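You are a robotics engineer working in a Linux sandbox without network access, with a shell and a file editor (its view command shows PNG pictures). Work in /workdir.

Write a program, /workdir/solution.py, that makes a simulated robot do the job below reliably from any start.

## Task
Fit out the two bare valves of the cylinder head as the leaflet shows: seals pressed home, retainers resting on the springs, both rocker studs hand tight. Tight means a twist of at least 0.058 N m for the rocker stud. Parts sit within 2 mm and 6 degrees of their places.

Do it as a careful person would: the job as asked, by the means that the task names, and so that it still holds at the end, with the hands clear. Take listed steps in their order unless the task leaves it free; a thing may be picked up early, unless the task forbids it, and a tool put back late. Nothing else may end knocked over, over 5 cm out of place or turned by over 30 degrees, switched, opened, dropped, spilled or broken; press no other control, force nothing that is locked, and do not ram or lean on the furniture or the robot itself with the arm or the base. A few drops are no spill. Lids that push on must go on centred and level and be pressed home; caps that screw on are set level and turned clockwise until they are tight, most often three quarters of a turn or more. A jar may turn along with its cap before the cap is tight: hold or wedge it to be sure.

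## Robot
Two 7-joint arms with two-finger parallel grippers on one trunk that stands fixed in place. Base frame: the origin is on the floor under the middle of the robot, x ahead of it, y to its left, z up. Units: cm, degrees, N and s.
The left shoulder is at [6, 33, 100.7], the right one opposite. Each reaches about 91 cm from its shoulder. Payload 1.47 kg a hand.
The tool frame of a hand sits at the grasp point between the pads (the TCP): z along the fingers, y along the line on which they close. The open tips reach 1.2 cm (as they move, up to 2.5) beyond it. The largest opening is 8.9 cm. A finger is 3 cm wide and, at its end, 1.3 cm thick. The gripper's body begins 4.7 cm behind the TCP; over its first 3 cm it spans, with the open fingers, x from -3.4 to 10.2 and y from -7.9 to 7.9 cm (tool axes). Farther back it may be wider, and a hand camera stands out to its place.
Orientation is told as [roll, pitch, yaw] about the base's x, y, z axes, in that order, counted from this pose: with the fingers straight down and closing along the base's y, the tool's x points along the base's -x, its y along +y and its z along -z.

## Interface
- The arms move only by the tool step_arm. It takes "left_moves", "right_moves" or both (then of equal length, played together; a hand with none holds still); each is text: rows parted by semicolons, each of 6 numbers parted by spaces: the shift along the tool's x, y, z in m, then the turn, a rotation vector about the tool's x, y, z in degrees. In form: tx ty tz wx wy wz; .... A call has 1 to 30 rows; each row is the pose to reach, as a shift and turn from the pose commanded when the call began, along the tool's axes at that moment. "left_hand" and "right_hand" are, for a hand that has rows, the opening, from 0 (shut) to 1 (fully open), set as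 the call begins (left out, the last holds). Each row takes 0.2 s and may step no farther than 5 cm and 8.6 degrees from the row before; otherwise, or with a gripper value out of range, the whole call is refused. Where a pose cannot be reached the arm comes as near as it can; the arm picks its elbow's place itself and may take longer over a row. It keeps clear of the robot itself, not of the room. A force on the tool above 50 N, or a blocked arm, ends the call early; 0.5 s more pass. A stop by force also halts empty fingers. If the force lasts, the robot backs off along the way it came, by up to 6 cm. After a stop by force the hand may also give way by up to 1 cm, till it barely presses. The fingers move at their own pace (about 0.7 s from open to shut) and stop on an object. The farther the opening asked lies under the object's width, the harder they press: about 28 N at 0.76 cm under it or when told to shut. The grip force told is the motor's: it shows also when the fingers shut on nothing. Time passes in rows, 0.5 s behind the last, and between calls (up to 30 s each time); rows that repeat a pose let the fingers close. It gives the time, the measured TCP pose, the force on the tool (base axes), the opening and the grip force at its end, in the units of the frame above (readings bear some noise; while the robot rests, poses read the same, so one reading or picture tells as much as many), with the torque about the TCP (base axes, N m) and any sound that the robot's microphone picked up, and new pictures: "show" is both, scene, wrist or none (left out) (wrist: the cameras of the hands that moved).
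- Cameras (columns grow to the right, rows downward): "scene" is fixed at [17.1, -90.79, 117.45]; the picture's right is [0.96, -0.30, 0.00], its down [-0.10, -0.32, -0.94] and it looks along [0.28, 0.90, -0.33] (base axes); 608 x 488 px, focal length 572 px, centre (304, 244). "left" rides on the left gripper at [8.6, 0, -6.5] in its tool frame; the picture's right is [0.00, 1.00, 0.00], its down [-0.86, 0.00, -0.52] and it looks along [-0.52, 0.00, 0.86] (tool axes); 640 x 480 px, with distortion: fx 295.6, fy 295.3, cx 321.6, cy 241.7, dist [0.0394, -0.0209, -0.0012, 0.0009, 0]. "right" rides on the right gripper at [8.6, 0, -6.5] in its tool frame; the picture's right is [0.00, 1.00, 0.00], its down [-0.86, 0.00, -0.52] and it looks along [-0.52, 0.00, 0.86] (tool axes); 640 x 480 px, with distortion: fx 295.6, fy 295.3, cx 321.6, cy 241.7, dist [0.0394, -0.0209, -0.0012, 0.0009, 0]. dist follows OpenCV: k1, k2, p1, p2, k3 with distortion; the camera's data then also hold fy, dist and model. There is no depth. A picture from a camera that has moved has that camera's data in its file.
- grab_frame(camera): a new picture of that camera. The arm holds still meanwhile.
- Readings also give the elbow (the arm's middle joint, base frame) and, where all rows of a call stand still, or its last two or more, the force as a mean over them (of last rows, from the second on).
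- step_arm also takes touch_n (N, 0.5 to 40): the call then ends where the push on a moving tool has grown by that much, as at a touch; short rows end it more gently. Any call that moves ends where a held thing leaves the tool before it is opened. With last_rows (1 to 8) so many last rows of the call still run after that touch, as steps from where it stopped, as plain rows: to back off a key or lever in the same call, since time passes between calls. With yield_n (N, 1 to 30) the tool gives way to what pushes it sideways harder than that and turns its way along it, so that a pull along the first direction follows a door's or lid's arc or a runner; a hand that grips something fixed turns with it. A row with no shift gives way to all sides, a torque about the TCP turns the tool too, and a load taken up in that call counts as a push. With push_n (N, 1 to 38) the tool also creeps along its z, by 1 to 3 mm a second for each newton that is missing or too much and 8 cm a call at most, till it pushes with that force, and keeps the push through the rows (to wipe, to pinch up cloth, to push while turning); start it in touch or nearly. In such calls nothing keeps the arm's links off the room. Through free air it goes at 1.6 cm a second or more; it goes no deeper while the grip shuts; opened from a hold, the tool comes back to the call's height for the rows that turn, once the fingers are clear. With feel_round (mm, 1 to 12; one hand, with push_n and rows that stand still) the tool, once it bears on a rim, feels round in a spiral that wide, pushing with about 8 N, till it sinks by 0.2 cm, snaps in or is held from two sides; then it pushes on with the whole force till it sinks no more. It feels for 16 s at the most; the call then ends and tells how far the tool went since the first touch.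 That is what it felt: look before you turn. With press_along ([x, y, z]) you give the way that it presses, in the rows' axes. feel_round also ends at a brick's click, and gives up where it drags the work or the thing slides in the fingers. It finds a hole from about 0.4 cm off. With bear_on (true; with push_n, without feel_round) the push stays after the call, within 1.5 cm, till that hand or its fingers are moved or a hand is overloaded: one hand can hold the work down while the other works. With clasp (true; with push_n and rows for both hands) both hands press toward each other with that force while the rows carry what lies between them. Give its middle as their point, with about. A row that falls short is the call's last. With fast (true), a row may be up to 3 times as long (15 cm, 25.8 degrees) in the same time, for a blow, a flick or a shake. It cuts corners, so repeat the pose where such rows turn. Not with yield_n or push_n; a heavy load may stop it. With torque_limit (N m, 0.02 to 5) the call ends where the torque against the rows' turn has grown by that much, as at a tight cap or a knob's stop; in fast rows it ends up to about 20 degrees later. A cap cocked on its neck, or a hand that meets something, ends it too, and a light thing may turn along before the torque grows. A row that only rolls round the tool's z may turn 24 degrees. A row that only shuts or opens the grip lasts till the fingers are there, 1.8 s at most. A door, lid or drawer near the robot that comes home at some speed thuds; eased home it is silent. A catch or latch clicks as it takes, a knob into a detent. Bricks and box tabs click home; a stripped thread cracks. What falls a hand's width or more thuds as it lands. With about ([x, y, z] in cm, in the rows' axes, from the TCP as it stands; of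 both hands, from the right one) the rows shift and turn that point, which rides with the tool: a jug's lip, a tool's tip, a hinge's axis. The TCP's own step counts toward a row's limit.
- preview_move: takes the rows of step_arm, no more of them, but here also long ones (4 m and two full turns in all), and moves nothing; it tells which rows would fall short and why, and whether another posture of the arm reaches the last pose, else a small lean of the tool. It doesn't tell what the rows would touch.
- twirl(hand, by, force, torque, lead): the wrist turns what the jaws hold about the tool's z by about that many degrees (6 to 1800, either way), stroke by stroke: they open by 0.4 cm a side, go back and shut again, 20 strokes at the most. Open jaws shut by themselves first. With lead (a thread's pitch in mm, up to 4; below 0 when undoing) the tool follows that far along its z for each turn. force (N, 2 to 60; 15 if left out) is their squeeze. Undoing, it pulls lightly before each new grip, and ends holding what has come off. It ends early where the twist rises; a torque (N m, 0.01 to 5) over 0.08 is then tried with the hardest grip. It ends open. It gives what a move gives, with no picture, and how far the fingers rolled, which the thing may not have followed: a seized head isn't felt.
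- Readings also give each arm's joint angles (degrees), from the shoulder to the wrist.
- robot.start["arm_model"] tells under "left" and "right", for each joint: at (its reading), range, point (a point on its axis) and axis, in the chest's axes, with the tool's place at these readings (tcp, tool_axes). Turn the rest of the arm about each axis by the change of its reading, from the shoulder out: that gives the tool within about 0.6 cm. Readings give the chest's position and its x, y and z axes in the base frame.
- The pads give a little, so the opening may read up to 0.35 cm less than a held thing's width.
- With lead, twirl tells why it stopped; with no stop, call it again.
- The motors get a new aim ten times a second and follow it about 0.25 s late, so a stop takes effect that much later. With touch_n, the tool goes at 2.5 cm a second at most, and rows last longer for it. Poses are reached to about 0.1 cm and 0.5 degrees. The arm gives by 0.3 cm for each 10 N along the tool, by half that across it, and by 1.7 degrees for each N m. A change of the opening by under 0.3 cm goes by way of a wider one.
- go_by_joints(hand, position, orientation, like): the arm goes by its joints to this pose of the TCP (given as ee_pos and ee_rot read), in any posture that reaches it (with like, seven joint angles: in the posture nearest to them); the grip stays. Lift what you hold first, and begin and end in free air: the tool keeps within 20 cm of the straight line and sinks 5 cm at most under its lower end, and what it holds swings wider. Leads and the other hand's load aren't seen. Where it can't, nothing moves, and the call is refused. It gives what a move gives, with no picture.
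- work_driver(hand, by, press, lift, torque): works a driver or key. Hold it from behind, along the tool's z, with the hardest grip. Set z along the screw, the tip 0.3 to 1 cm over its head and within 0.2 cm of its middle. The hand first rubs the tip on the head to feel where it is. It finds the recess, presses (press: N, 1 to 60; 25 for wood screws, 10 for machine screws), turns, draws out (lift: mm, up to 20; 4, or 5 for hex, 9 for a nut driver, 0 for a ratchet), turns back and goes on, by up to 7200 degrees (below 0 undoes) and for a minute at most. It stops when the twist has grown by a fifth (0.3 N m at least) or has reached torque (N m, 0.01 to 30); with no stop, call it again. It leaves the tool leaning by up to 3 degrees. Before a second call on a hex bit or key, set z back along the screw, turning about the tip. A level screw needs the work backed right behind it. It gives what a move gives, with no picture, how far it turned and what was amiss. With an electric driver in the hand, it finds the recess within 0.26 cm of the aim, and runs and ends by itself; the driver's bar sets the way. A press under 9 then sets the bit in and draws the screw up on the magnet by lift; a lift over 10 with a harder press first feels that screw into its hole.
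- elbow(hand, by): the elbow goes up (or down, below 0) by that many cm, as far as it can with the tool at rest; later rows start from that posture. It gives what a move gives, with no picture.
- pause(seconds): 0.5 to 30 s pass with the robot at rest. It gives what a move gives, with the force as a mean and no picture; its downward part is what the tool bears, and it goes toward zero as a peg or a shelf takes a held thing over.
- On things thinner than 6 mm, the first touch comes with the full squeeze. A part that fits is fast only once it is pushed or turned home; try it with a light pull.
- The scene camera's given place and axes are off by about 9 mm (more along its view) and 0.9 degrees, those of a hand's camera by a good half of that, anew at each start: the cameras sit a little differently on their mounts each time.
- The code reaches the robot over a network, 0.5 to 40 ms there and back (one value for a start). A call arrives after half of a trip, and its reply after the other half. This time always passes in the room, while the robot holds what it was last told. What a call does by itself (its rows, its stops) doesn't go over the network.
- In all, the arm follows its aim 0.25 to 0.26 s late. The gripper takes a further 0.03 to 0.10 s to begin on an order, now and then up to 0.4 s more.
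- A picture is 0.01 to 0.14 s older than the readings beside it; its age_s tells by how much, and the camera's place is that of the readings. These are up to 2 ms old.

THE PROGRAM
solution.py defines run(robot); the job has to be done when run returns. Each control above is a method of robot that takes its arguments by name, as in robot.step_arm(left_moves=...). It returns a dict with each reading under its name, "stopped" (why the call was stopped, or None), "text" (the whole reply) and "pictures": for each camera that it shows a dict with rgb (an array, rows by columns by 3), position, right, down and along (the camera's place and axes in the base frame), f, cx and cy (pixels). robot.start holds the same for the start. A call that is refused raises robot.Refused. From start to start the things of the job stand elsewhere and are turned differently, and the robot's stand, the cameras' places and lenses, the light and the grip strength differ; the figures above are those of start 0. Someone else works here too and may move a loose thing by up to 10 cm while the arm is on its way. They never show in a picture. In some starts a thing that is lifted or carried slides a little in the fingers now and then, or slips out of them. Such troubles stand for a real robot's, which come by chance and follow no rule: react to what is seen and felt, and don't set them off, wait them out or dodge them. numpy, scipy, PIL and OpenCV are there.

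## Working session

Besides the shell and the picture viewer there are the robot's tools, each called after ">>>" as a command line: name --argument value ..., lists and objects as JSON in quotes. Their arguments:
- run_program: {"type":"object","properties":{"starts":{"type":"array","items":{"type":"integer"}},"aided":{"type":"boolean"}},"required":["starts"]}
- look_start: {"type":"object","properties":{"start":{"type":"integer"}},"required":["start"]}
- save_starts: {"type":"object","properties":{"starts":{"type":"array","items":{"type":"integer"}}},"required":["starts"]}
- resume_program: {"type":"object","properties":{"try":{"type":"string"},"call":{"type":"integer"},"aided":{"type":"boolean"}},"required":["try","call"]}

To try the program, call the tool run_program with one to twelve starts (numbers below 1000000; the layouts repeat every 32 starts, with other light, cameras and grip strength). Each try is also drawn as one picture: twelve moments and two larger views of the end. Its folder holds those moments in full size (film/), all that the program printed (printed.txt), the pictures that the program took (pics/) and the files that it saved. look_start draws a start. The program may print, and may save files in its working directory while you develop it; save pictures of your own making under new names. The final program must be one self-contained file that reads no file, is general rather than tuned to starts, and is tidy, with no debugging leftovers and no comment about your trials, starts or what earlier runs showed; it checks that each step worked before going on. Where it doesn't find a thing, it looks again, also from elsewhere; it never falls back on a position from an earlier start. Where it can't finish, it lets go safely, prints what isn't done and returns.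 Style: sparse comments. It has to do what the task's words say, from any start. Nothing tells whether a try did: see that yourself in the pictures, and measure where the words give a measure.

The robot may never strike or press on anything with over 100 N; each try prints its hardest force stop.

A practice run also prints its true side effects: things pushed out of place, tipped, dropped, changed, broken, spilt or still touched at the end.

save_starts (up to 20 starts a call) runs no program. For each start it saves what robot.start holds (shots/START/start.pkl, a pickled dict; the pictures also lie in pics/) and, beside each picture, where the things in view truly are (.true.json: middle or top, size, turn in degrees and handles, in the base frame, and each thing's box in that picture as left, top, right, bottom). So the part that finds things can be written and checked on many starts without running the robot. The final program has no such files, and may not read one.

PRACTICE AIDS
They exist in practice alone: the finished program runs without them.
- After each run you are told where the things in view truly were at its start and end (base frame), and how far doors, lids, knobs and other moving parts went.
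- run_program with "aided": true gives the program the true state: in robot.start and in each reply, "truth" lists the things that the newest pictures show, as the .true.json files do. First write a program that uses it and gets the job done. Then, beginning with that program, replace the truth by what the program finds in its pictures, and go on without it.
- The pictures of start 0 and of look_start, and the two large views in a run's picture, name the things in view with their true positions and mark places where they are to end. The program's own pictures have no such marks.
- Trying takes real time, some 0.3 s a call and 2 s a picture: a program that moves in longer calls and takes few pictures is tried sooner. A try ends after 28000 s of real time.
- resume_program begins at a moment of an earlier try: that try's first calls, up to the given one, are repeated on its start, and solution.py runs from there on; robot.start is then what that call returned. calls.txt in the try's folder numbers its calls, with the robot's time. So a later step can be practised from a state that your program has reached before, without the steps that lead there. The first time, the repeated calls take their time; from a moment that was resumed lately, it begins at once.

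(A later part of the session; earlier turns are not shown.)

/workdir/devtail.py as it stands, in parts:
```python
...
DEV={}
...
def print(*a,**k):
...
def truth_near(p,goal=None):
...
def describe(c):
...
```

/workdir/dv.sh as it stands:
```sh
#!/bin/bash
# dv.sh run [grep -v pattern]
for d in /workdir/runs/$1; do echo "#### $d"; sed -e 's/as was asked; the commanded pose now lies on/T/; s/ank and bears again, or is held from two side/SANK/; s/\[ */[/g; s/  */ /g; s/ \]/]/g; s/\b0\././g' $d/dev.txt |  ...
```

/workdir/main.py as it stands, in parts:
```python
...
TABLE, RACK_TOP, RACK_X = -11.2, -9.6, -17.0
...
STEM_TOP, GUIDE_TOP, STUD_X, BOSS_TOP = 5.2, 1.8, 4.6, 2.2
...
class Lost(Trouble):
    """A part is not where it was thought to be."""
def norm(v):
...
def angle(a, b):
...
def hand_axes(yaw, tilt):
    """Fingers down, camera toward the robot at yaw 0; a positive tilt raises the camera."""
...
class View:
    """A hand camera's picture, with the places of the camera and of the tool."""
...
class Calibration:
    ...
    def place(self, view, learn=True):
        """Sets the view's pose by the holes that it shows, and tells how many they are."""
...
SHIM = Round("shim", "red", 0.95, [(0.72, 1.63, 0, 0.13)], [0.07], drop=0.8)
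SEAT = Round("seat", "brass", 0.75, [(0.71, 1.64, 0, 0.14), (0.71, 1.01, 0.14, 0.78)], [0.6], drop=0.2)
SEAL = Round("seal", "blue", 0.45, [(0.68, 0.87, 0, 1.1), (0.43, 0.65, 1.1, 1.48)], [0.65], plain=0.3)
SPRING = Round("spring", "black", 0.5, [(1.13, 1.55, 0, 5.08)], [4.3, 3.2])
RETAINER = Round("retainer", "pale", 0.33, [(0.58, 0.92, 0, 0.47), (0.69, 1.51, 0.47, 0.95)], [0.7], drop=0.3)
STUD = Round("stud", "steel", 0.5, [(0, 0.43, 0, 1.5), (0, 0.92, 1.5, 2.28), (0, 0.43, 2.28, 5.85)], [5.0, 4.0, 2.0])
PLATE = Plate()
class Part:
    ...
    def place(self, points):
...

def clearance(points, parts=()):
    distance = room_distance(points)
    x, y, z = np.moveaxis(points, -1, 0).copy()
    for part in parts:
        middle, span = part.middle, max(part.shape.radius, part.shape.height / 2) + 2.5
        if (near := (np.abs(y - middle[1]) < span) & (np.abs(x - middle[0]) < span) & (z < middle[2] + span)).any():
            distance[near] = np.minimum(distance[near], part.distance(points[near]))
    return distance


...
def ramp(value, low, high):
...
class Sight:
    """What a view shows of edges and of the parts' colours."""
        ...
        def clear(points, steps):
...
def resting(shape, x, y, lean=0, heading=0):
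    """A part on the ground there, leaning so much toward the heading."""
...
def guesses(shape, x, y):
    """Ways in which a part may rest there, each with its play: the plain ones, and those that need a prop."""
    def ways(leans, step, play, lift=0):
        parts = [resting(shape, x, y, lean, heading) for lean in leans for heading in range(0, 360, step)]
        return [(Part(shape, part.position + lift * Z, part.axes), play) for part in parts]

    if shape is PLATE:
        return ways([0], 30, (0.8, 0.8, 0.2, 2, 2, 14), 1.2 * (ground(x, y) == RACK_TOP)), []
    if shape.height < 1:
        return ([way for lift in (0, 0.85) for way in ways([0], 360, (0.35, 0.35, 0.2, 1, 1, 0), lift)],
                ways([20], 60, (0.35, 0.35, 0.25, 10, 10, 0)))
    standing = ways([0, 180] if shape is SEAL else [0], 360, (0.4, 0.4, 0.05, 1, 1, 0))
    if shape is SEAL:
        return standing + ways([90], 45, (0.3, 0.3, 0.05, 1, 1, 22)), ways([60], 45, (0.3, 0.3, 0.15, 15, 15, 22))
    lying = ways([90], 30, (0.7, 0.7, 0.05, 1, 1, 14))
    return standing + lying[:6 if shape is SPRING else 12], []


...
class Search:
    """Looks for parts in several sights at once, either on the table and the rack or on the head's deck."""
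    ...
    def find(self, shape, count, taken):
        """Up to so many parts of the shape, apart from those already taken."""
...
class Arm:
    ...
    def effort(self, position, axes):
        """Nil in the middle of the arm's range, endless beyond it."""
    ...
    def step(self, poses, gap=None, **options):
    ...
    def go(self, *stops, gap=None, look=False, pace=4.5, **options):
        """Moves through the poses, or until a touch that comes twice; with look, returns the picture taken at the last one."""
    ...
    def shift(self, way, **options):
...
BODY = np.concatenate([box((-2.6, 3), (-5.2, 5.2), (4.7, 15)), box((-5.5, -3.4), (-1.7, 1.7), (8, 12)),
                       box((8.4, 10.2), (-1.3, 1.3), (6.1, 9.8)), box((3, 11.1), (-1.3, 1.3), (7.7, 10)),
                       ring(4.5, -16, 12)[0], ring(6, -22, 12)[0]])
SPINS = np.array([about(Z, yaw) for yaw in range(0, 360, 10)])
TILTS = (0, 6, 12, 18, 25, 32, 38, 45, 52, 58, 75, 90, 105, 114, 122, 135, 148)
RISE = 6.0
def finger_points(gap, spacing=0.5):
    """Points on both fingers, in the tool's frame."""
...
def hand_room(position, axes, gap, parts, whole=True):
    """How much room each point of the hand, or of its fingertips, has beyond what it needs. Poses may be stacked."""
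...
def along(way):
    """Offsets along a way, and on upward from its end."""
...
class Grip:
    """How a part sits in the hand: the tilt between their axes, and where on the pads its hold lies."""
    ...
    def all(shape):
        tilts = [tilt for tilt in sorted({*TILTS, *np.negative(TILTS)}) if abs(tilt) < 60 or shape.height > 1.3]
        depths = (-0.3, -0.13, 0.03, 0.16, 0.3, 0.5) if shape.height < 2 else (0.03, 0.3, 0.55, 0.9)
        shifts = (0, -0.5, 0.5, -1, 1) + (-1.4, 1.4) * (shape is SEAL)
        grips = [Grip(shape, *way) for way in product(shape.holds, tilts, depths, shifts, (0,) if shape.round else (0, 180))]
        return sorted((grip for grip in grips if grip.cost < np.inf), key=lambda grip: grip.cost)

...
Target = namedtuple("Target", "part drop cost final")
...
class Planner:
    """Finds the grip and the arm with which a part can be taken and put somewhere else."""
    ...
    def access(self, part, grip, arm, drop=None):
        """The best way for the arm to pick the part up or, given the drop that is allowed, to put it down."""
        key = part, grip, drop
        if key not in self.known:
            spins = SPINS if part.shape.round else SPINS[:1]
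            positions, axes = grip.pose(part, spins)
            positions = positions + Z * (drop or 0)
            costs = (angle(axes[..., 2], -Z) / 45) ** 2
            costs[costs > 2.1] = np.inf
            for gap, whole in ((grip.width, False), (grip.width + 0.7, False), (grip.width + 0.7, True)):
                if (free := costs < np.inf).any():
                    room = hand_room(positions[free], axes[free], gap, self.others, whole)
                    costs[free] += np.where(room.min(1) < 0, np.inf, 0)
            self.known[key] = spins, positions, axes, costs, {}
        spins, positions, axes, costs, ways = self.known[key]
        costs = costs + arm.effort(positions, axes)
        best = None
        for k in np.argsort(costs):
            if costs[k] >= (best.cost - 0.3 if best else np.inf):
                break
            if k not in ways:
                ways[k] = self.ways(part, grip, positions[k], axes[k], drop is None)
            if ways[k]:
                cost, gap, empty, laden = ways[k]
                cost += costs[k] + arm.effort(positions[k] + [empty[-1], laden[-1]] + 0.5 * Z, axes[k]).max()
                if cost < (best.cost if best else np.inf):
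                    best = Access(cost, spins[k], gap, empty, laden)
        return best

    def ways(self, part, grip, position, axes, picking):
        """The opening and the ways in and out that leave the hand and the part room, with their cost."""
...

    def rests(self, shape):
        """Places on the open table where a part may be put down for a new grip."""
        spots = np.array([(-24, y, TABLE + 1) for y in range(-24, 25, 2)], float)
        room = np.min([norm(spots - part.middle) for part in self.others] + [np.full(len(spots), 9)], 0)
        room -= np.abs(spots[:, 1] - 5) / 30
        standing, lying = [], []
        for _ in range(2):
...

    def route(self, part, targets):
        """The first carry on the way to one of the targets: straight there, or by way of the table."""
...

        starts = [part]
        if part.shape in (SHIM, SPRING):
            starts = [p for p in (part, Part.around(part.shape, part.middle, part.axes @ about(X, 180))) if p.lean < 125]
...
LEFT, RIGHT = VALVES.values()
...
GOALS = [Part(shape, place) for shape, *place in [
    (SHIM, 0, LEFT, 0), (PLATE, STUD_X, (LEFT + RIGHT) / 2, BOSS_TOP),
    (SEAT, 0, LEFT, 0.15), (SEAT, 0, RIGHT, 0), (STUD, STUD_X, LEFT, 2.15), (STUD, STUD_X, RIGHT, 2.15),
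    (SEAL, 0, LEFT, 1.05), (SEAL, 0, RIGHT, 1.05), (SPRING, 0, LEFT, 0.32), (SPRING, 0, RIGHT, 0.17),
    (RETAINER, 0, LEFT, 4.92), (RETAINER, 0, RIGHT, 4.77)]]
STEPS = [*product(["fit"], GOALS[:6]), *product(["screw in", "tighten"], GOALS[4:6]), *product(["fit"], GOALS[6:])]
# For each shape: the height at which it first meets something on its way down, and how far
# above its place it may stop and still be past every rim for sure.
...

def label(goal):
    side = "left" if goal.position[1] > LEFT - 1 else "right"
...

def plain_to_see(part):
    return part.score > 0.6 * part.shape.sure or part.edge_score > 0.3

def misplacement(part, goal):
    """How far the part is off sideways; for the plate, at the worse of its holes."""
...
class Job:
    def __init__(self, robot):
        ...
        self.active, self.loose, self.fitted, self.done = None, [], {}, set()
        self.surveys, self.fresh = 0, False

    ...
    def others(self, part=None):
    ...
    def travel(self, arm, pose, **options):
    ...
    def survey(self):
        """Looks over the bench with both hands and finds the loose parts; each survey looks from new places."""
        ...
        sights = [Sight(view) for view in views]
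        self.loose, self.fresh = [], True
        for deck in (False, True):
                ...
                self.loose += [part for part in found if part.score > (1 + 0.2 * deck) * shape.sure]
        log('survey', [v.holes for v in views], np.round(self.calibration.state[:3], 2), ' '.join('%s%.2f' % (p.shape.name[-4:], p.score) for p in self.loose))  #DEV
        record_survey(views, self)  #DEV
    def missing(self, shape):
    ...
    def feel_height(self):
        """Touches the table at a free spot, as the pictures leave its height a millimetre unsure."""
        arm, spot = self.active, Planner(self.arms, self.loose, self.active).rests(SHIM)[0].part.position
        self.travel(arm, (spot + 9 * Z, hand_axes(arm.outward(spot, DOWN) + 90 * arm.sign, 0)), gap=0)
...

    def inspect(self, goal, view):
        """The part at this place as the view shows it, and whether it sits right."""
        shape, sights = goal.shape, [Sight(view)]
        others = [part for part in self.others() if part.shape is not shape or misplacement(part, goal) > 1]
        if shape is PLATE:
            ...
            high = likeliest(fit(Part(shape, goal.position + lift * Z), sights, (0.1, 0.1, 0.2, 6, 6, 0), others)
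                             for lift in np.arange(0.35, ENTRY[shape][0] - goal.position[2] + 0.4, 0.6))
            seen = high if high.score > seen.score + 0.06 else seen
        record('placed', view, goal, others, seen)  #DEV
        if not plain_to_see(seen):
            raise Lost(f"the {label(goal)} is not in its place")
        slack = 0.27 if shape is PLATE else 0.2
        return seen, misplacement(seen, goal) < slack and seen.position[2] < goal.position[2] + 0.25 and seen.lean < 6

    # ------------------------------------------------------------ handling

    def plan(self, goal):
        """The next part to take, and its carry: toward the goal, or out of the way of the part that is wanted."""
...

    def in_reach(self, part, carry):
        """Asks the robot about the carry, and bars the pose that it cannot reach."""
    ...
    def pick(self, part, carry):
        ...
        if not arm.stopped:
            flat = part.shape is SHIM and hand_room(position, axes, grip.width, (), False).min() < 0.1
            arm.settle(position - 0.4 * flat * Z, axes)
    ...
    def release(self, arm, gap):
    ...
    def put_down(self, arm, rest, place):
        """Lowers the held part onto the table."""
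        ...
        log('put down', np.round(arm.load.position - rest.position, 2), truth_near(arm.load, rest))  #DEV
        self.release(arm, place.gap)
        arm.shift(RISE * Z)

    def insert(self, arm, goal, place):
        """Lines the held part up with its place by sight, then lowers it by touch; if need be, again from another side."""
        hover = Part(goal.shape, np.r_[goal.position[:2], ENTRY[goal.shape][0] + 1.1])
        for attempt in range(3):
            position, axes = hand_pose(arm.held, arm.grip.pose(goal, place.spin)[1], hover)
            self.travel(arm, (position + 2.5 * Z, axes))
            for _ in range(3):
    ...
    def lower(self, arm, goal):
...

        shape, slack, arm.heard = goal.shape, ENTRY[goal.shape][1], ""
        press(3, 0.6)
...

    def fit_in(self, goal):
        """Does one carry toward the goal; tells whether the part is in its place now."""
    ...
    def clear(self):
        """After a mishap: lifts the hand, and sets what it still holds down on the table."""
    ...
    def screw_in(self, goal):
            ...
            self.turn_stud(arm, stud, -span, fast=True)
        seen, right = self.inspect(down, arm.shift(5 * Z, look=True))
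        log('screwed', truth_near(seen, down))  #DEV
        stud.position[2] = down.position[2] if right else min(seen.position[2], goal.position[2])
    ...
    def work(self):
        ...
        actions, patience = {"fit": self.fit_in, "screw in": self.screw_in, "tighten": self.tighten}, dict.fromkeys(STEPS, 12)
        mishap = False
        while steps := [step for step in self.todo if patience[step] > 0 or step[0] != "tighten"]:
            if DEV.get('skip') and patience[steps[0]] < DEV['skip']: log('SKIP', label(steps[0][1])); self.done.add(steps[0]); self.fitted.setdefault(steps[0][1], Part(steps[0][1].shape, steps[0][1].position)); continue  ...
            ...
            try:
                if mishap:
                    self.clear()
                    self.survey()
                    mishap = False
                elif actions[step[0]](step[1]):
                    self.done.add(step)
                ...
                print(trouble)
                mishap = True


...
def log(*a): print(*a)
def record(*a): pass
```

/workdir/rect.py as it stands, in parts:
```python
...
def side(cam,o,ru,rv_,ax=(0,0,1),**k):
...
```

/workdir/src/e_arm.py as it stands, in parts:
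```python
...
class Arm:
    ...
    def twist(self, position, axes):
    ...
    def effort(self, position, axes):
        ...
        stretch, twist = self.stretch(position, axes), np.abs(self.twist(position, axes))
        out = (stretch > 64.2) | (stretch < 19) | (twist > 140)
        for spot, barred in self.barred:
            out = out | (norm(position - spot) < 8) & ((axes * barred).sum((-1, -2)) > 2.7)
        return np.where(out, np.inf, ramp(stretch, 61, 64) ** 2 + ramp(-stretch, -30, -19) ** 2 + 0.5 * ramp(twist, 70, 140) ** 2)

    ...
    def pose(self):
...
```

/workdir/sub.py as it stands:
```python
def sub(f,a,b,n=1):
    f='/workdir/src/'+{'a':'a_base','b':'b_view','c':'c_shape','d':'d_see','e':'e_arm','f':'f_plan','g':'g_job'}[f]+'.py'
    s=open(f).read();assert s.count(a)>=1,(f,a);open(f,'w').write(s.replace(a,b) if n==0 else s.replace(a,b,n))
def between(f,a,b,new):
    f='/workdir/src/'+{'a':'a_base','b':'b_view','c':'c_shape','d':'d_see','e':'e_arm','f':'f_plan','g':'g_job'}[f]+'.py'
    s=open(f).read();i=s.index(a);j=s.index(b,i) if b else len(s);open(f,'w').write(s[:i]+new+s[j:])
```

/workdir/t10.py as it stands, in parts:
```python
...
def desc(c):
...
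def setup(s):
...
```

```bash
cd /workdir; cat > ed.py <<'EOF'
from sub import *
between('g','    def inspect(self','        others = [part for part in self.others() if','''    def inspect(self, goal, sights):
        """The part at this place as the sights show it, and whether it sits right."""
        shape = goal.shape
''')
sub('g',"        record('placed', view, goal, others, seen)  #DEV\n        if not plain_to_see(seen):\n            raise Lost(f\"the {label(goal)} is not in its place\")\n","        record('placed', sights[0].view, goal, others, seen)  #DEV\n")
EOF
python3 ed.py; python3 -c "import build;build.load()"; cat > t14.py <<'EOF'
from t10 import *
import main,glob
main.log=lambda *a:None
S={s.name:s for s in(SHIM,PLATE,SEAT,STUD,SEAL,SPRING,RETAINER)}
def load(f):
    f=open(f,'rb');L=[]
    try:
        while True: L.append(pickle.load(f))
    except EOFError: return L
def mk(d):
    v=View.__new__(View);v.__dict__.update(d);return v
if __name__=='__main__':
  for r in sorted(glob.glob('runs/02[23]_*/surveys.pkl')):
    L=load(r);last=None
    for n,views,loose,fitted,cal in L:
        if len(fitted)==last: continue
        last=len(fitted)
        job=Job.__new__(Job);job.loose=[];F=[Part(S[a],b,c) for a,b,c in fitted]
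        sights=[Sight(mk(v)) for v in views if v['eye'][0]>-12]
        out=[]
        for k,g in enumerate(GOALS):
            if k>len(F)+1 or k<len(F)-2: continue
            job.fitted=dict(enumerate(F[:k]))
            seen,right=job.inspect(g,sights)
            out.append('%s%s %.2f/%.2f%s'%('*' if k<len(F) else '',g.shape.name[-4:],seen.score/g.shape.sure,seen.edge_score,'R' if right else ''))
        print(r[5:17],len(sights),' | '.join(out),flush=True)
EOF
python3 t14.py
```

```text
022_start100 4 shim 0.26/0.24R | late 0.13/0.01
022_start100 4 *late 1.34/0.48R | *seat 1.57/0.59 | seat 0.37/0.26R | stud 0.15/0.02R
022_start100 4 *seat 0.25/0.21R | *stud 0.77/0.37R | stud 0.07/-0.01R | seal 0.48/0.21R
022_start102 4 shim 0.24/0.23R | late 0.10/0.09
022_start105 4 shim 0.21/0.20R | late 0.13/0.11R
022_start107 4 shim 0.25/0.23R | late 0.15/0.11
022_start109 4 shim 0.31/0.30 | late 0.17/0.02
022_start112 4 shim 0.30/0.29 | late 0.14/0.01
022_start112 3 *stud 0.96/0.38R | *stud 1.29/0.45R | seal 0.49/0.22R | seal 0.40/0.18R
022_start113 4 shim 0.25/0.24R | late 0.17/0.01
022_start113 4 *seat 1.51/0.55R | *seat 1.55/0.57R | stud 0.15/0.01R | stud 0.18/0.01R
022_start113 4 *seat 1.55/0.57R | *stud 0.62/0.30R | stud 0.74/0.38R | seal 0.53/0.24R
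022_start116 4 shim 0.23/0.22R | late 0.13/0.02
022_start119 4 shim 0.30/0.28 | late 0.19/0.03
022_start119 4 *stud 1.21/0.45R | *seal 2.33/0.46R | seal 0.43/0.19R | ring 0.32/0.09
022_start119 4 *seal 2.32/0.46 | *seal 2.17/0.45R | ring 0.02/0.16R | ring 0.40/0.24
023_start100 4 shim 0.27/0.25R | late 0.11/0.00
023_start100 4 *seat 1.52/0.56R | *seat 1.48/0.56R | stud 0.15/0.00R | stud 0.12/-0.01R
023_start100 4 *stud 0.40/0.21R | *stud 0.40/0.21R | seal 0.61/0.27R | seal 0.48/0.21R
023_start116 4 shim 0.24/0.23R | late 0.13/0.02
023_start116 4 *stud 0.48/0.17R | *stud 1.20/0.43R | seal 0.50/0.23R | seal 0.46/0.21R
023_start116 4 *stud 0.32/0.18R | *seal 2.34/0.48R | seal 0.50/0.23R | ring 0.17/0.22
023_start137 4 shim 0.29/0.27 | late 0.23/0.02
023_start137 4 *stud 0.55/0.18R | *stud 0.57/0.16R | seal 0.44/0.20R | seal 0.40/0.18R
023_start159 4 shim 0.30/0.29 | late 0.16/0.03
023_start159 4 *shim 1.43/0.76R | late 0.09/0.14 | seat 0.74/0.55R
023_start159 4 *stud 0.48/0.16R | *stud 0.42/0.21R | seal 0.56/0.25R | seal 0.49/0.22R
023_start159 4 *stud 0.28/0.16R | *seal 2.26/0.47R | seal 0.44/0.20R | ring 0.20/0.16
023_start159 4 *seal 2.29/0.44R | *seal 2.28/0.44R | ring 0.31/0.10 | ring 0.31/0.09
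023_start159 4 *seal 2.23/0.47R | *ring 1.54/0.64R | ring 0.45/0.27 | iner 1.36/0.37R
```

```bash
cd /workdir; ./dv.sh '02[023]_*' | grep -E " placed " | awk '{print $4,$5,$6,$7}' | sed 's/guide //' | awk '{a[$1]=a[$1]" "$3} END{for(k in a) print k,a[k]}'; ./dv.sh '02[023]_*' | grep -E "placed retainer|placed shim" | cut -c1-120 | head -12; ./dv.sh '023_start159' | tail -22 | cut -c1-200
```

```text
seat  s1.24 s1.29 s1.16 s1.29 s1.28 s1.26 s1.30 s1.29 s1.18 s1.25 s1.22 s1.23 s1.20 s1.27 s1.21 s1.25 s1.21 s1.22 s1.27 s1.23 s1.25 s1.29 s1.22 s1.23
plate  s0.66 s0.57 s0.73 s0.64 s0.64 s0.61 s0.74 s0.77 s0.69 s0.66 s0.75 s0.74 s0.71 s0.62
stud  s0.35 s0.50 s0.44 s0.50 s0.40 s0.49 s0.40 s0.44 s0.44 s0.47 s0.40 s0.55 s0.65 s0.47 s0.42 s0.49 s0.37 s0.54 s0.50 s0.41 s0.43 s0.36 s0.59 s0.41 s0.38 s0.40 s0.57 s0.41 s0.44
retainer  s0.80 s0.80 s0.71 s0.65 s0.69 s0.64 s0.68 s0.72 s0.66 s0.71 s0.64 s0.62 s0.72 s0.76 s0.72 s0.69
shim  s1.30 s1.31 s1.26 s1.35 s1.35 s1.31 s1.34 s1.33 s1.25 s1.32 s1.27 s1.32 s1.32 s1.30
spring  s0.93 s0.77 s0.85 s0.81 s0.88 s0.86 s0.87 s0.81 s0.93 s0.75 s0.84 s0.73 s0.79 s0.90 s0.85 s0.66 s0.58
seal  s1.08 s1.11 s0.95 s1.06 s1.00 s1.00 s1.07 s1.07 s1.03 s1.01 s0.95 s1.10 s1.07 s1.07 s1.00 s1.02 s1.06 s1.00 s0.92
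 32 102 placed shim h7 s1.30 d [-.01 .01 -.02] at [-.01 7.97 -.02] l0.1 ERR [-.01 -.03 -.06] l0
 30 98 placed shim h6 s1.31 d [-.02 -.03 -.04] at [-.02 7.93 -.04] l1.1 ERR [-.02 .03 -.07] l0
 33 100 placed shim h7 s1.26 d [-. .03 -.01] at [-. 7.98 -.01] l0.3 ERR [-. -.02 -.04] l0
 37 104 placed shim h7 s1.35 d [.02 -.01 -.07] at [.02 7.94 -.07] l0.0 ERR [.02 -.06 -.1] l0
196 385 placed retainer h5 s0.80 d [.09 .01 -.13] at [.08 7.96 4.79] l0.7 ERR [-.01 -.14 -.04] l0
211 420 placed retainer h5 s0.80 d [-.02 .04 -.07] at [-.02 3.26 4.7] l0.5 ERR [-.02 -.04 -.02] l0
 34 102 placed shim h7 s1.35 d [.03 -.04 -.01] at [.03 7.92 -.01] l0.2 ERR [.03 .02 -.04] l0
 34 99 placed shim h7 s1.31 d [-.01 .01 -.05] at [-.01 7.97 -.05] l0.3 ERR [-.01 -.03 -.08] l0
194 425 placed retainer h7 s0.71 d [.05 .01 -.13] at [.05 7.96 4.79] l0.7 ERR [-.05 -.04 -.04] l0
207 445 placed retainer h7 s0.65 d [.1 -.04 -.12] at [.09 3.18 4.65] l0.9 ERR [-. .08 -.07] l0
 33 97 placed shim h7 s1.34 d [.02 -.04 -.03] at [.02 7.92 -.03] l0.1 ERR [.02 -.08 -.06] l0
 37 114 placed shim h10 s1.33 d [-.01 .02 -.03] at [-.01 7.98 -.03] l0.3 ERR [-.01 -.02 -.06] l0
713 1572 held spring h2 s0.65 d [.01 .01 -.09] at [.03 7.84 6.21] l0.3 ERR [.01 -.06 .05] l179
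713 1572 SLID .74 [.15 -.23 -.03] 1
714 1573 held spring h4 s0.60 d [.01 .01 -.09] at [-.14 8.29 6.2] l1.0 ERR [.07 -.05 -.06] l180
714 1573 SLID .73 [.14 -.23 -.05] 1
715 1574 low [.03 .07 5.4] [.4, .4, .1] T [-.2 .35 5.34] l179
718 1579 low [.05 -.03 .71] T [.3, -1.1, -1.3] T [-.2 .25 .64] l179
719 1586 low [.04 .04 .12] SANK [.1, -1.6, 1.1] T [-.1 .33 .04] l177
721 1588 placed spring h4 s0.58 d [.05 .02 -.08] at [.06 7.93 .24] l1.2 ERR [.05 -.12 -.12] l180
721 1588 !! there is no way to take the spring
738 1655 survey [8, 5, 14, 13, 6, 3, 4, 4, 15, 15, 5, 8] [50.39 -8.95 84.19] iner0.52 iner0.46
738 1655 !! no spring is in sight
759 1726 survey [6, 3, 15, 10, 4, 2, 4, 6, 14, 16, 6, 6] [50.39 -8.95 84.2] iner0.44 iner0.41
759 1726 !! no spring is in sight
777 1783 survey [4, 4, 15, 13, 4, 3, 1, 3, 10, 15, 2, 4] [50.39 -8.95 84.2] iner0.49 iner0.44 ring0.73
777 1783 !! there is no way to take the spring
795 1852 survey [2, 2, 12, 9, 2, 1, 4, 2, 11, 14, 4, 3] [50.39 -8.95 84.19] iner0.51 iner0.47 ring0.72
795 1852 !! there is no way to take the spring
811 1920 survey [7, 5, 14, 13, 6, 3, 3, 5, 14, 15, 5, 8] [50.39 -8.95 84.19] iner0.53 iner0.45
811 1920 !! no spring is in sight
832 1990 survey [6, 3, 15, 10, 6, 2, 4, 6, 14, 16, 6, 6] [50.39 -8.95 84.19] iner0.45 iner0.40
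836 2020 !! not done: tighten the left stud, fit the right spring, fit the left retainer, fit the right retainer
836 2020 end real 3193 cpu 618
```

```bash
cd /workdir; cat > ed.py <<'EOF'
from sub import *
between('g','# For each shape: the height','def label','''# For each shape: the height at which it first meets something on its way down, how far above its place
# it may stop and still be past every rim for sure, and the score at which it counts as seen there.
Entry = namedtuple("Entry", "height slack score")
ENTRY = {SHIM: Entry(STEM_TOP, 1.2, 0.7), PLATE: Entry(BOSS_TOP + 0.3, 0.3, 0.35), SEAT: Entry(STEM_TOP, 0.45, 0.85),
         STUD: Entry(2.5, -9, 0.22), SEAL: Entry(STEM_TOP, 2.0, 0.55), SPRING: Entry(STEM_TOP, 0.3, 0.42),
         RETAINER: Entry(5.4, 0.22, 0.53)}


''')
sub('g','ENTRY[shape][0]','ENTRY[shape].height',0);sub('g','ENTRY[goal.shape][0]','ENTRY[goal.shape].height',0);sub('g','ENTRY[goal.shape][1]','ENTRY[goal.shape].slack',0)
between('g','def plain_to_see','def misplacement','')
sub('g',"        if not plain_to_see(seen):\n","        if seen.score < 0.6 * shape.sure and seen.edge_score < 0.3:\n")
sub('g','''        """The part at this place as the sights show it, and whether it sits right."""''','''        """The part at this place as the sights show it, if there is one, and whether it sits right."""''')
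sub('g','''        slack = 0.27 if shape is PLATE else 0.2
''','''        if seen.score < ENTRY[shape].score:
            return None, False
        slack = 0.27 if shape is PLATE else 0.2
''')
sub('g','''    # ------------------------------------------------------------ handling
''','''    def take_stock(self, goal, sights, sure=False):
        """Notes the part at this place as fitted or as loose; tells whether there is one."""
        seen, right = self.inspect(goal, sights)
        if right or sure:
            self.fitted[goal] = Part(goal.shape, goal.position)
        elif seen:
            self.loose.append(seen)
        return bool(seen or sure)

    def recheck(self, sights):
        """Reopens the steps whose parts lie open to knocks and have left their places."""
        stacks = [[goal for goal in GOALS if goal in self.fitted and not norm(goal.position[:2] - [0, y])] for y in (LEFT, RIGHT)]
        studs = [goal for goal in GOALS[4:6] if goal in self.fitted and ("screw in", goal) not in self.done]
        gone = [goal for goal in [stack[-1] for stack in stacks if stack] + studs if not self.inspect(self.fitted[goal], sights)[0]]
        if GOALS[1] in self.fitted and GOALS[5] not in self.fitted and not self.inspect(GOALS[1], sights)[1]:
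            gone += [GOALS[1], *studs]
        for goal in set(gone):
            log('REOPEN', label(goal))  #DEV
            del self.fitted[goal]
            self.done.discard(("fit", goal))

    # ------------------------------------------------------------ handling
''')
between('g','        self.loose, self.fresh = [], True','        log(\'survey\'','''        self.loose, self.fresh, self.unsure = [], True, False
        self.recheck(sights)
        for deck in (False, True):
            for goal in [goal for verb, goal in self.todo if verb == "fit" and goal not in self.fitted][:2] if deck else ():
                if self.missing(goal.shape):
                    self.take_stock(goal, sights)
            wanted = [shape for shape in (SHIM, SEAL, SEAT, PLATE, SPRING, STUD, RETAINER) if self.missing(shape)]
            search = wanted and Search(sights, deck)
            for shape in wanted:
                found = search.find(shape, self.missing(shape), self.others())
                self.loose += [part for part in found if part.score > (1 + 0.2 * deck) * shape.sure]
''')
sub('g','self.surveys, self.fresh = 0, False','self.surveys, self.fresh, self.unsure = 0, False, True')
between('g','    def plan(self','    def in_reach','''    def plan(self, parts, targets=()):
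        """The first of the parts that can be carried toward a target, or else aside, and its carry."""
        for part in parts:
            planner = Planner(self.arms, self.others(part), self.active)
            for _ in range(8):
                carry = planner.route(part, targets)
                if not carry:
                    break
                log('plan', describe(carry))  #DEV
                if self.in_reach(part, carry):
                    return part, carry
        return None

''')
between('g','    def fit_in','    def clear','''    def fish_out(self, part):
        """Drags a part out from under the head's overhang, with the fingers laid between the table and the head's face."""
        (x, y, z), gap = part.middle, np.ptp(part.place(part.shape.faces)[:, 1]) + 1.1
        for tilt, arm in product((30, 34, 38, 45), self.arms) if x > -11 and z < TABLE + 2 and gap < 8.5 else ():
            axes = hand_axes(180, tilt)
            points, back = np.r_[finger_points(gap), BODY] @ axes.T, -axes[:, 2]
            ends = [x + 0.3, y, TABLE + 0.1] - points[points[:, 2].argmin()] * [1, 0, 1] - np.outer(np.arange(0, 6, 0.1), X)
            end = ends[(clearance(ends[:, None] + points).min(1) > 0).argmax()]
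            start, drag = end - 0.8 * X, min(x + 11.5, 3) * X
            way = along(np.array([end, end - drag, end - drag + RISE * back]))
            if clearance(way[:, None] + points, self.others(part)).min() < -0.1 or arm.effort(way, axes).max() > 1.5:
                continue
            self.travel(arm, (start + RISE * back, axes), gap=gap, look=True)
            arm.go((start + 0.7 * back, axes), touch_n=3)
            arm.go((start - 0.4 * Z, axes), touch_n=2, pace=0.2)
            log('fish down', np.round(arm.position - end, 2), bool(arm.stopped), tilt, arm.side)  #DEV
            arm.shift(1.2 * X + 0.05 * Z, touch_n=3, pace=0.2)
            log('fish in', np.round(arm.position - end, 2), bool(arm.stopped), arm.reply[arm.side + '_force'])  #DEV
            arm.step([arm.pose], gap=0)
            log('fish grip', arm.gap, arm.reply[arm.side + '_force'])  #DEV
            arm.shift(0.12 * Z - drag, touch_n=8, pace=1)
            log('fish out', np.round(arm.position - end, 2), arm.gap, arm.stopped[:60], truth_near(part))  #DEV
            arm.step([arm.pose], gap=gap)
            arm.shift(RISE * back, touch_n=8)
            self.unsure = True
            return True
        return False

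    def fit_in(self, goal):
        """Does one carry toward the goal, or out of the wanted part's way; tells whether the part is in its place now."""
        if goal in self.fitted:
            return True
        shape = goal.shape
        parts = sorted((part for part in self.loose if part.shape is shape),
                       key=lambda part: (misplacement(part, goal) > 1, part.lean > 35))
        if not parts:
            raise Lost(f"no {shape.name} is in sight")
        choice = self.plan(parts, [Target(goal, shape.drop, 0, True)])
        if not choice and any(self.fish_out(part) for part in parts):
            return False
        near = sorted((part for part in self.loose if part not in parts), key=lambda part: norm(part.middle - parts[0].middle))
        if not (choice := choice or self.plan([part for part in near if norm(part.middle - parts[0].middle) < 7])):
            raise Lost(f"there is no way to take the {shape.name}")
        part, carry = choice
        arm = carry.arm
        self.pick(part, carry)
        if not carry.target.final:
            self.put_down(arm, carry.target.part, carry.place)
            return False
        self.release(arm, self.insert(arm, goal, carry.place).gap)
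        view = arm.go((np.r_[arm.position[:2], max(arm.position[2] + 5, 11)], arm.axes), look=True)
        if not self.take_stock(goal, [Sight(view)], "snap" in arm.heard):
            raise Lost(f"the {label(goal)} is not in its place")
        return goal in self.fitted

''')
sub('g','''        seen, right = self.inspect(down, arm.shift(5 * Z, look=True))
''','''        seen, right = self.inspect(down, [Sight(arm.shift(5 * Z, look=True))])
        if not seen:
            raise Lost(f"the {label(goal)} is not screwed in")
''')
sub('g','''        mishap = False
        while steps''','''        while steps''')
sub('g','''                if mishap:
                    self.clear()
                    self.survey()
                    mishap = False
''','''                if self.unsure:
                    self.clear()
                    self.survey()
''')
sub('g','                mishap = True\n','                self.unsure = True\n')
sub('g','self.travel(arm, (position + 2.5 * Z, axes))','self.travel(arm, (position + Z, axes))')
sub('g','''        self.release(arm, place.gap)
        arm.shift(RISE * Z)
''','''        self.release(arm, place.gap)
        arm.shift(RISE * Z)
        self.unsure = rest.shape.height < 1.3 and rest.lean > 45
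''')
# overturned discs
sub('c','(0.71, 1.01, 0.14, 0.78)], [0.6]','(0.71, 1.01, 0.14, 0.78)], [0.6, 0.07]')
sub('f','105, 114, 122, 135, 148)','105, 114, 122, 135, 142, 148)')
sub('f','if abs(tilt) < 60 or shape.height > 1.3]','if not (60 < abs(tilt) < 130 and shape.height < 1.3)]')
sub('f','costs[costs > 2.1] = np.inf','costs[costs > (2.8 if (drop or 0) > 0.9 else 2.1)] = np.inf')
between('f','    def rests(self','    def route','''    def spots(self):
        """Two places on the open table, far from the parts."""
        spots = np.array([(-23, y, TABLE + 1) for y in range(-24, 25, 2)], float)
        room = np.min([norm(spots - part.middle) for part in self.others] + [np.full(len(spots), 9)], 0)
        room -= np.abs(spots[:, 1] - 5) / 30
        first = spots[room.argmax()]
        return first[:2], spots[np.where(np.abs(spots[:, 1] - first[1]) < 10, -9, room).argmax(), :2]

    def rests(self, shape):
        """Poses in which a part may be put down for a new grip."""
        return ([Target(resting(shape, *spot, 0, heading), 0.1, 0, False)
                 for spot in self.spots() for heading in ([0] if shape.round else [0, 90, 270])]
                + [Target(resting(shape, *spot, 90, heading), 0.7, 1, False)
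                   for spot in self.spots() for heading in range(0, 360, 45) if shape.height > 1.3])

    def tips(self, shape):
        """Poses just over the table from which a flat part falls onto its right side."""
        return [Target(resting(shape, *spot, lean, heading), 1.1, (lean - 66) / 3, False)
                for spot in self.spots() for heading in (90, 270) for lean in (68, 72, 76)]

''')
sub('f','''        starts = [part]
''','''        if part.shape in (SEAT, RETAINER) and part.lean > 110:
            return self.carry(part, self.tips(part.shape))
        starts = [part]
''')
sub('g','Planner(self.arms, self.loose, self.active).rests(SHIM)[0].part.position','np.r_[Planner(self.arms, self.loose, self.active).spots()[0], TABLE]')
sub('d','''        return ([way for lift in (0, 0.85) for way in ways([0], 360, (0.35, 0.35, 0.2, 1, 1, 0), lift)],
                ways([20], 60, (0.35, 0.35, 0.25, 10, 10, 0)))''','''        flat, propped = (0.35, 0.35, 0.2, 1, 1, 0), (0.35, 0.35, 0.25, 10, 10, 0)
        return (ways([0], 360, flat) + ways([0], 360, flat, 0.85) + ways([180] * (shape is not SHIM), 360, flat),
                ways([20, 160][:1 + (shape is not SHIM)], 60, propped))''')
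EOF
python3 ed.py; python3 -c "import build;build.load()"; cat > t15.py <<'EOF'
from t10 import *
import main
main.log=lambda *a:None;main.describe=lambda c:''
def test(job,p,goal):
    t=time.time();job.loose.append(p)
    r=job.plan([p],[Target(goal,goal.shape.drop,0,True)]);job.loose.remove(p)
    print(p.shape.name,np.round(p.middle,1),'l%d'%p.lean,(desc(r[1])+('' if r[1].target.final else '->l%d'%(r[1].target.part.lean))) if r else None,'%.0fs'%(time.time()-t),flush=True)
if __name__=='__main__':
  job=setup(1);job.loose=[p for p in job.loose if p.shape in (RETAINER,SPRING)]
  for x,y in ((-23,20),(-11.7,20.3),(-2.2,11.4),(-9.3,14)):
    test(job,resting(SHIM,x,y),GOALS[0])
    test(job,resting(SEAT,x,y,180),GOALS[2])
    test(job,resting(RETAINER,x,y,180),GOALS[10])
  for x in (-10.8,-11.4):
    for h in (0,20): test(job,resting(SEAL,x,2.1,90,h),GOALS[7])
  test(job,resting(SEAL,-11.3,.6),GOALS[7])
EOF
python3 t15.py
```

```text
shim [-23.   20.  -11.1] l0 shimR b0 e0.0/0.0 c8.1(3.8,0.8,0.7) t0 5s
seat [-23.   20.  -10.8] l180 None 2s
retainer [-23.   20.  -10.7] l180 None 1s
shim [-11.7  20.3 -11.1] l0 None 1s
seat [-11.7  20.3 -10.8] l180 None 2s
retainer [-11.7  20.3 -10.7] l180 None 0s
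shim [-2.2 11.4  0.1] l0 None 1s
seat [-2.2 11.4  0.4] l180 None 0s
retainer [-2.2 11.4  0.5] l180 None 0s
shim [ -9.3  14.  -11.1] l0 None 1s
seat [ -9.3  14.  -10.8] l180 None 1s
retainer [ -9.3  14.  -10.7] l180 None 0s
seal [-10.8   2.1 -10.3] l90 sealR b-114 e1.2/0.1 c11.5(0.9,2.0,0.8) t24->l90 19s
seal [-10.8   2.1 -10.3] l90 sealR b122 e1.2/0.0 c12.4(0.9,2.6,1.0) t31->l90 13s
seal [-11.4   2.1 -10.3] l90 sealR b-105 e0.7/0.3 c11.1(0.9,1.5,0.9) t14->l90 20s
seal [-11.4   2.1 -10.3] l90 sealL b-114 e1.2/0.1 c11.5(0.9,2.1,0.6) t24->l90 23s
seal [-11.3   0.6 -10.5] l0 sealR b0 e0.1/-1.0 c3.7(1.0,2.0,0.4) t0 4s
```

```bash
cd /workdir; cat > ed.py <<'EOF'
from sub import *
between('f','        depths = (-0.3, -0.13','        return sorted((grip for grip in grips','''        depths = (-0.3, -0.13, 0.03, 0.16, 0.3, 0.5) if shape.height < 2 else (0.03, 0.3, 0.55, 0.9)
        shifts = (0, -0.5, 0.5, -1, 1) + (-1.35, 1.35) * (shape.height < 2 and shape.round)
        ways = list(product(shape.holds, tilts, depths, shifts, (0,) if shape.round else (0, 180)))
        for hold, tilt, shift in product(shape.holds, tilts, shifts) if shape.height < 1 else ():
            sine, cosine = np.sin(np.radians(tilt)), np.cos(np.radians(tilt))
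            height = hold[0] if cosine > 0 else shape.height - hold[0]
            to_ground = (height - 0.05 + shift * sine * np.sign(cosine) - 1.5 * abs(sine)) / abs(cosine)
            ways += [(hold, tilt, to_ground, shift)] * (to_ground < 0.5)
        grips = [Grip(shape, *way) for way in ways]
''')
EOF
python3 ed.py; python3 -c "import build;build.load()"; cat > t16.py <<'EOF'
from t15 import *
job=setup(1);job.loose=[p for p in job.loose if p.shape in (RETAINER,SPRING)]
for sh in (SEAT,RETAINER):
    p=resting(sh,-23,20,180);P=Planner(job.arms,job.loose,None)
    G=[g for g in Grip.all(sh) if abs(g.tilt)>130]
    print(sh.name,len(Grip.all(sh)),len(G))
    for t in (135,142,148,-135,-142,-148):
        gs=[g for g in G if g.tilt==t and any(P.access(p,g,a) for a in job.arms)]
        print(t,len(gs),[round(g.cost,1) for g in gs[:4]])
        for g in gs[:1]:
            for tip in P.tips(sh)[:6]:
                pos,ax=g.pose(tip.part,SPINS);k=angle(ax[...,2],-Z).argmin()
                room=hand_room(pos[k]+1.1*Z,ax[k],g.width+.7,[]);pts=np.r_[finger_points(g.width+.7),BODY]
                print('    ',round(tip.part.lean),round(angle(ax[k,:,2],-Z)),round(room.min(),2),np.round(pts[room.argmin()],1),[np.round(a.effort(pos[k],ax[k]),1) for a in job.arms],[int(a.twist(pos[k],ax[k])) for a in job.arms])
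for x,y in ((-23,20),(-11.7,20.3),(-2.2,11.4),(-9.3,14)):
    test(job,resting(SHIM,x,y),GOALS[0])
EOF
python3 t16.py
```

```text
Traceback (most recent call last):
  File "/workdir/t16.py", line 5, in <module>
    G=[g for g in Grip.all(sh) if abs(g.tilt)>130]
                  ~~~~~~~~^^^^
  File "/workdir/main.py", line 1008, in all
    ways += [(hold, tilt, to_ground, shift)] * (to_ground < 0.5)
            ~~~~~~~~~~~~~~~~~~~~~~~~~~~~~~~~~^~~~~~~~~~~~~~~~~~~
TypeError: can't multiply sequence by non-int of type 'numpy.bool'
```

```bash
cd /workdir; python3 -c "
from sub import *
sub('f','            ways += [(hold, tilt, to_ground, shift)] * (to_ground < 0.5)\n','            ways.append((hold, tilt, min(to_ground, 0.6), shift))\n')
import build;build.load()"; python3 t16.py
```

```text
seat 994 224
135 1 [np.float64(4.9)]
     68 67 -0.62 [-1.8  3.8 -1.2] [np.float64(inf), np.float64(0.1)] [156, 51]
     72 63 -0.29 [-2.6  5.2 -4.7] [np.float64(inf), np.float64(0.1)] [155, 50]
     76 59 -0.21 [-1.5  3.3  0.1] [np.float64(inf), np.float64(0.1)] [155, 48]
     68 67 -0.62 [-1.8 -3.8 -1.2] [np.float64(0.9), np.float64(inf)] [-97, -162]
     72 63 -0.28 [-1.8 -3.8 -1.2] [np.float64(inf), np.float64(inf)] [-95, -162]
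     76 59 -0.21 [-1.5 -3.3  0.1] [np.float64(inf), np.float64(inf)] [-93, -162]
142 13 [1.4, 1.6, 1.6, np.float64(2.3)]
     68 74 -1.3 [-5.5 -1.7 -8. ] [np.float64(inf), np.float64(0.0)] [156, 52]
     72 70 -0.63 [-1.8  3.8 -1.2] [np.float64(inf), np.float64(0.0)] [156, 51]
     76 66 -0.34 [-1.8  3.8 -1.2] [np.float64(inf), np.float64(0.1)] [155, 50]
     68 74 -1.3 [-5.5 -1.7 -8. ] [np.float64(0.6), np.float64(inf)] [-98, -162]
     72 70 -0.63 [-1.8 -3.8 -1.2] [np.float64(0.8), np.float64(inf)] [-97, -162]
     76 66 -0.34 [-1.8 -3.8 -1.2] [np.float64(1.0), np.float64(inf)] [-95, -162]
148 15 [1.4, 1.6, 1.6, np.float64(2.3)]
     68 80 -1.79 [-2.6  5.2 -4.7] [np.float64(inf), np.float64(0.0)] [156, 52]
     72 76 -1.45 [-5.5 -1.7 -8. ] [np.float64(inf), np.float64(0.0)] [156, 52]
     76 72 -0.84 [-5.5 -1.7 -8. ] [np.float64(inf), np.float64(0.0)] [156, 51]
     68 80 -1.79 [-2.6 -5.2 -4.7] [np.float64(0.4), np.float64(inf)] [-99, -162]
     72 76 -1.45 [-5.5 -1.7 -8. ] [np.float64(0.6), np.float64(inf)] [-98, -162]
     76 72 -0.84 [-5.5 -1.7 -8. ] [np.float64(0.7), np.float64(inf)] [-97, -162]
-135 12 [np.float64(1.6), 1.6, 1.6, np.float64(2.4)]
     68 67 -1.45 [ 8.4 -1.3 -6.1] [np.float64(0.0), np.float64(0.4)] [-23, -129]
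     72 63 -1.45 [ 8.4 -1.3 -6.1] [np.float64(0.0), np.float64(0.4)] [-24, -130]
     76 59 -1.45 [ 8.4 -1.3 -6.1] [np.float64(0.0), np.float64(0.5)] [-24, -131]
     68 67 -1.45 [ 8.4 -1.3 -6.1] [np.float64(0.9), np.float64(inf)] [84, 17]
     72 63 -1.45 [ 8.4 -1.3 -6.1] [np.float64(inf), np.float64(inf)] [85, 17]
     76 59 -1.45 [ 8.4 -1.3 -6.1] [np.float64(inf), np.float64(inf)] [88, 17]
-142 13 [1.4, 1.6, 1.6, np.float64(2.3)]
     68 74 -1.45 [ 8.4 -1.3 -6.1] [np.float64(0.0), np.float64(0.4)] [-23, -127]
     72 70 -1.45 [ 8.4 -1.3 -6.1] [np.float64(0.0), np.float64(0.4)] [-23, -128]
     76 66 -1.45 [ 8.4 -1.3 -6.1] [np.float64(0.0), np.float64(0.4)] [-24, -129]
     68 74 -1.45 [ 8.4 -1.3 -6.1] [np.float64(0.6), np.float64(inf)] [81, 17]
     72 70 -1.45 [ 8.4 -1.3 -6.1] [np.float64(0.7), np.float64(inf)] [82, 17]
     76 66 -1.45 [ 8.4 -1.3 -6.1] [np.float64(0.9), np.float64(inf)] [84, 17]
-148 15 [1.4, 1.6, 1.6, np.float64(2.3)]
     68 80 -2.18 [ 3.  -5.2 -4.7] [np.float64(0.0), np.float64(0.3)] [-23, -127]
     72 76 -1.64 [ 3.  -5.2 -4.7] [np.float64(0.0), np.float64(0.4)] [-23, -127]
     76 72 -1.45 [ 8.4 -1.3 -6.1] [np.float64(0.0), np.float64(0.4)] [-23, -128]
     68 80 -2.18 [ 3.   5.2 -4.7] [np.float64(0.3), np.float64(inf)] [80, 17]
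     72 76 -1.64 [ 3.   5.2 -4.7] [np.float64(0.5), np.float64(inf)] [81, 17]
     76 72 -1.45 [ 8.4 -1.3 -6.1] [np.float64(0.7), np.float64(inf)] [82, 17]
retainer 979 216
135 0 []
142 5 [np.float64(3.6), np.float64(3.8), np.float64(4.8), np.float64(7.2)]
     68 74 -1.45 [-5.5 -1.7 -8. ] [np.float64(inf), np.float64(0.0)] [156, 51]
     72 70 -0.76 [-2.6  5.2 -4.7] [np.float64(inf), np.float64(0.0)] [156, 51]
     76 66 -0.58 [-1.8  3.7 -1.2] [np.float64(inf), np.float64(0.0)] [155, 50]
     68 74 -1.45 [-5.5 -1.7 -8. ] [np.float64(0.6), np.float64(inf)] [-98, -162]
     72 70 -0.76 [-2.6 -5.2 -4.7] [np.float64(0.8), np.float64(inf)] [-96, -162]
     76 66 -0.58 [-1.8 -3.7 -1.2] [np.float64(0.9), np.float64(inf)] [-95, -162]
148 5 [np.float64(3.5), np.float64(3.6), np.float64(4.7), np.float64(6.2)]
     68 80 -2.14 [-2.6  5.2 -4.7] [np.float64(inf), np.float64(0.0)] [156, 52]
     72 76 -1.59 [-2.6  5.2 -4.7] [np.float64(inf), np.float64(0.0)] [156, 52]
     76 72 -1.16 [-5.5 -1.7 -8. ] [np.float64(inf), np.float64(0.0)] [156, 51]
     68 80 -2.14 [-2.6 -5.2 -4.7] [np.float64(0.4), np.float64(inf)] [-99, -162]
     72 76 -1.59 [-2.6 -5.2 -4.7] [np.float64(0.5), np.float64(inf)] [-98, -162]
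     76 72 -1.16 [-5.5 -1.7 -8. ] [np.float64(0.7), np.float64(inf)] [-97, -162]
-135 4 [np.float64(3.9), np.float64(4.0), np.float64(4.8), np.float64(8.3)]
     68 67 -1.45 [ 8.4 -1.3 -6.1] [np.float64(0.0), np.float64(0.4)] [-24, -129]
     72 63 -1.45 [ 8.4 -1.3 -6.1] [np.float64(0.0), np.float64(0.4)] [-24, -130]
     76 59 -1.45 [ 8.4 -1.3 -6.1] [np.float64(0.0), np.float64(0.5)] [-24, -131]
     68 67 -1.45 [ 8.4 -1.3 -6.1] [np.float64(0.8), np.float64(inf)] [84, 17]
     72 63 -1.45 [ 8.4 -1.3 -6.1] [np.float64(inf), np.float64(inf)] [86, 17]
     76 59 -1.45 [ 8.4 -1.3 -6.1] [np.float64(inf), np.float64(inf)] [88, 17]
-142 5 [np.float64(3.6), np.float64(3.8), np.float64(4.8), np.float64(7.2)]
     68 74 -1.72 [ 3.  -5.2 -4.7] [np.float64(0.0), np.float64(0.4)] [-23, -128]
     72 70 -1.45 [ 8.4 -1.3 -6.1] [np.float64(0.0), np.float64(0.4)] [-23, -128]
     76 66 -1.45 [ 8.4 -1.3 -6.1] [np.float64(0.0), np.float64(0.4)] [-24, -129]
     68 74 -1.72 [ 3.   5.2 -4.7] [np.float64(0.5), np.float64(inf)] [81, 17]
     72 70 -1.45 [ 8.4 -1.3 -6.1] [np.float64(0.7), np.float64(inf)] [83, 17]
     76 66 -1.45 [ 8.4 -1.3 -6.1] [np.float64(0.9), np.float64(inf)] [84, 17]
-148 5 [np.float64(3.5), np.float64(3.6), np.float64(4.7), np.float64(6.2)]
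     68 80 -2.44 [ 3.  -5.2 -4.7] [np.float64(0.0), np.float64(0.3)] [-23, -127]
     72 76 -1.97 [ 3.  -5.2 -4.7] [np.float64(0.0), np.float64(0.4)] [-23, -127]
     76 72 -1.45 [ 8.4 -1.3 -6.1] [np.float64(0.0), np.float64(0.4)] [-23, -128]
     68 80 -2.44 [ 3.   5.2 -4.7] [np.float64(0.3), np.float64(inf)] [80, 17]
     72 76 -1.97 [ 3.   5.2 -4.7] [np.float64(0.5), np.float64(inf)] [81, 17]
     76 72 -1.45 [ 8.4 -1.3 -6.1] [np.float64(0.6), np.float64(inf)] [82, 17]
shim [-23.   20.  -11.1] l0 shimR b0 e0.0/0.0 c8.1(3.8,0.8,0.7) t0 6s
shim [-11.7  20.3 -11.1] l0 None 1s
shim [-2.2 11.4  0.1] l0 None 2s
shim [ -9.3  14.  -11.1] l0 None 2s
```

```bash
cd /workdir; cat > ed.py <<'EOF'
from sub import *
sub('f','costs[costs > (2.8 if (drop or 0) > 0.9 else 2.1)] = np.inf','costs[costs > (3.2 if (drop or 0) > 1 else 2.1)] = np.inf')
between('f','        return [Target(resting(shape, *spot, lean, heading), 1.1','    def route','''        return [Target(resting(shape, *spot, lean, heading), drop, (lean - 66) / 3 + 2 * drop, False)
                for spot in self.spots() for heading in (90, 270) for lean in (70, 74, 78) for drop in (1.3, 1.9)]

''')
sub('e','(twist > 140)','(twist > 155)')
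sub('e','0.5 * ramp(twist, 70, 140) ** 2','0.5 * (np.maximum(twist - 70, 0) / 70) ** 3')
sub('g','flat = part.shape is SHIM and hand_room','flat = part.shape.height < 1 and hand_room')
EOF
python3 ed.py; python3 -c "import build;build.load()"; python3 t15.py 2>&1 | grep -v seal; grep -n "def things" -A12 lay.py | head -30
```

```text
shim [-23.   20.  -11.1] l0 shimR b0 e0.0/0.0 c8.0(3.8,0.8,0.6) t0 7s
seat [-23.   20.  -10.8] l180 seatR b142 e-0.2/-1.1 c12.8(1.4,1.4,3.2) t38->l74 10s
retainer [-23.   20.  -10.7] l180 retaR b142 e-0.0/-0.7 c18.4(7.2,1.4,3.0) t38->l74 4s
shim [-11.7  20.3 -11.1] l0 None 1s
seat [-11.7  20.3 -10.8] l180 seatR b142 e-0.2/-1.1 c13.2(1.4,1.8,3.2) t38->l74 5s
retainer [-11.7  20.3 -10.7] l180 retaR b142 e-0.0/-0.7 c18.7(7.2,1.7,3.0) t38->l74 3s
shim [-2.2 11.4  0.1] l0 None 1s
seat [-2.2 11.4  0.4] l180 seatR b135 e-0.7/-0.6 c19.0(6.7,4.3,2.6) t45->l70 1s
retainer [-2.2 11.4  0.5] l180 None 0s
shim [ -9.3  14.  -11.1] l0 None 1s
seat [ -9.3  14.  -10.8] l180 seatR b142 e-0.2/-0.4 c14.8(3.6,2.4,3.3) t38->l74 1s
retainer [ -9.3  14.  -10.7] l180 None 1s
2:def things(s):
3-    D={}
4-    for f in sorted(glob.glob(f'/workdir/shots/{s}/pics/*.true.json')):
5-        for t in json.load(open(f))['things']:
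6-            D[(t['name'],tuple(t['centre']))]=t
7-    return list(D.values())
8-SH={'red spring shim':'shim','brass spring seat':'seat','blue stem seal':'seal','black valve spring':'spring','silver spring retainer':'retainer','rocker stud':'stud','black guide plate':'plate'}
9-def origin(s):
10-    t=[t for t in things(s) if 'shim' in t['name']][0]
11-    return np.array([t['centre'][0]+17,t['centre'][1]-26,84.2])
12-if __name__=='__main__':
13-  for s in range(32):
14-    O=origin(s);T=things(s)
```

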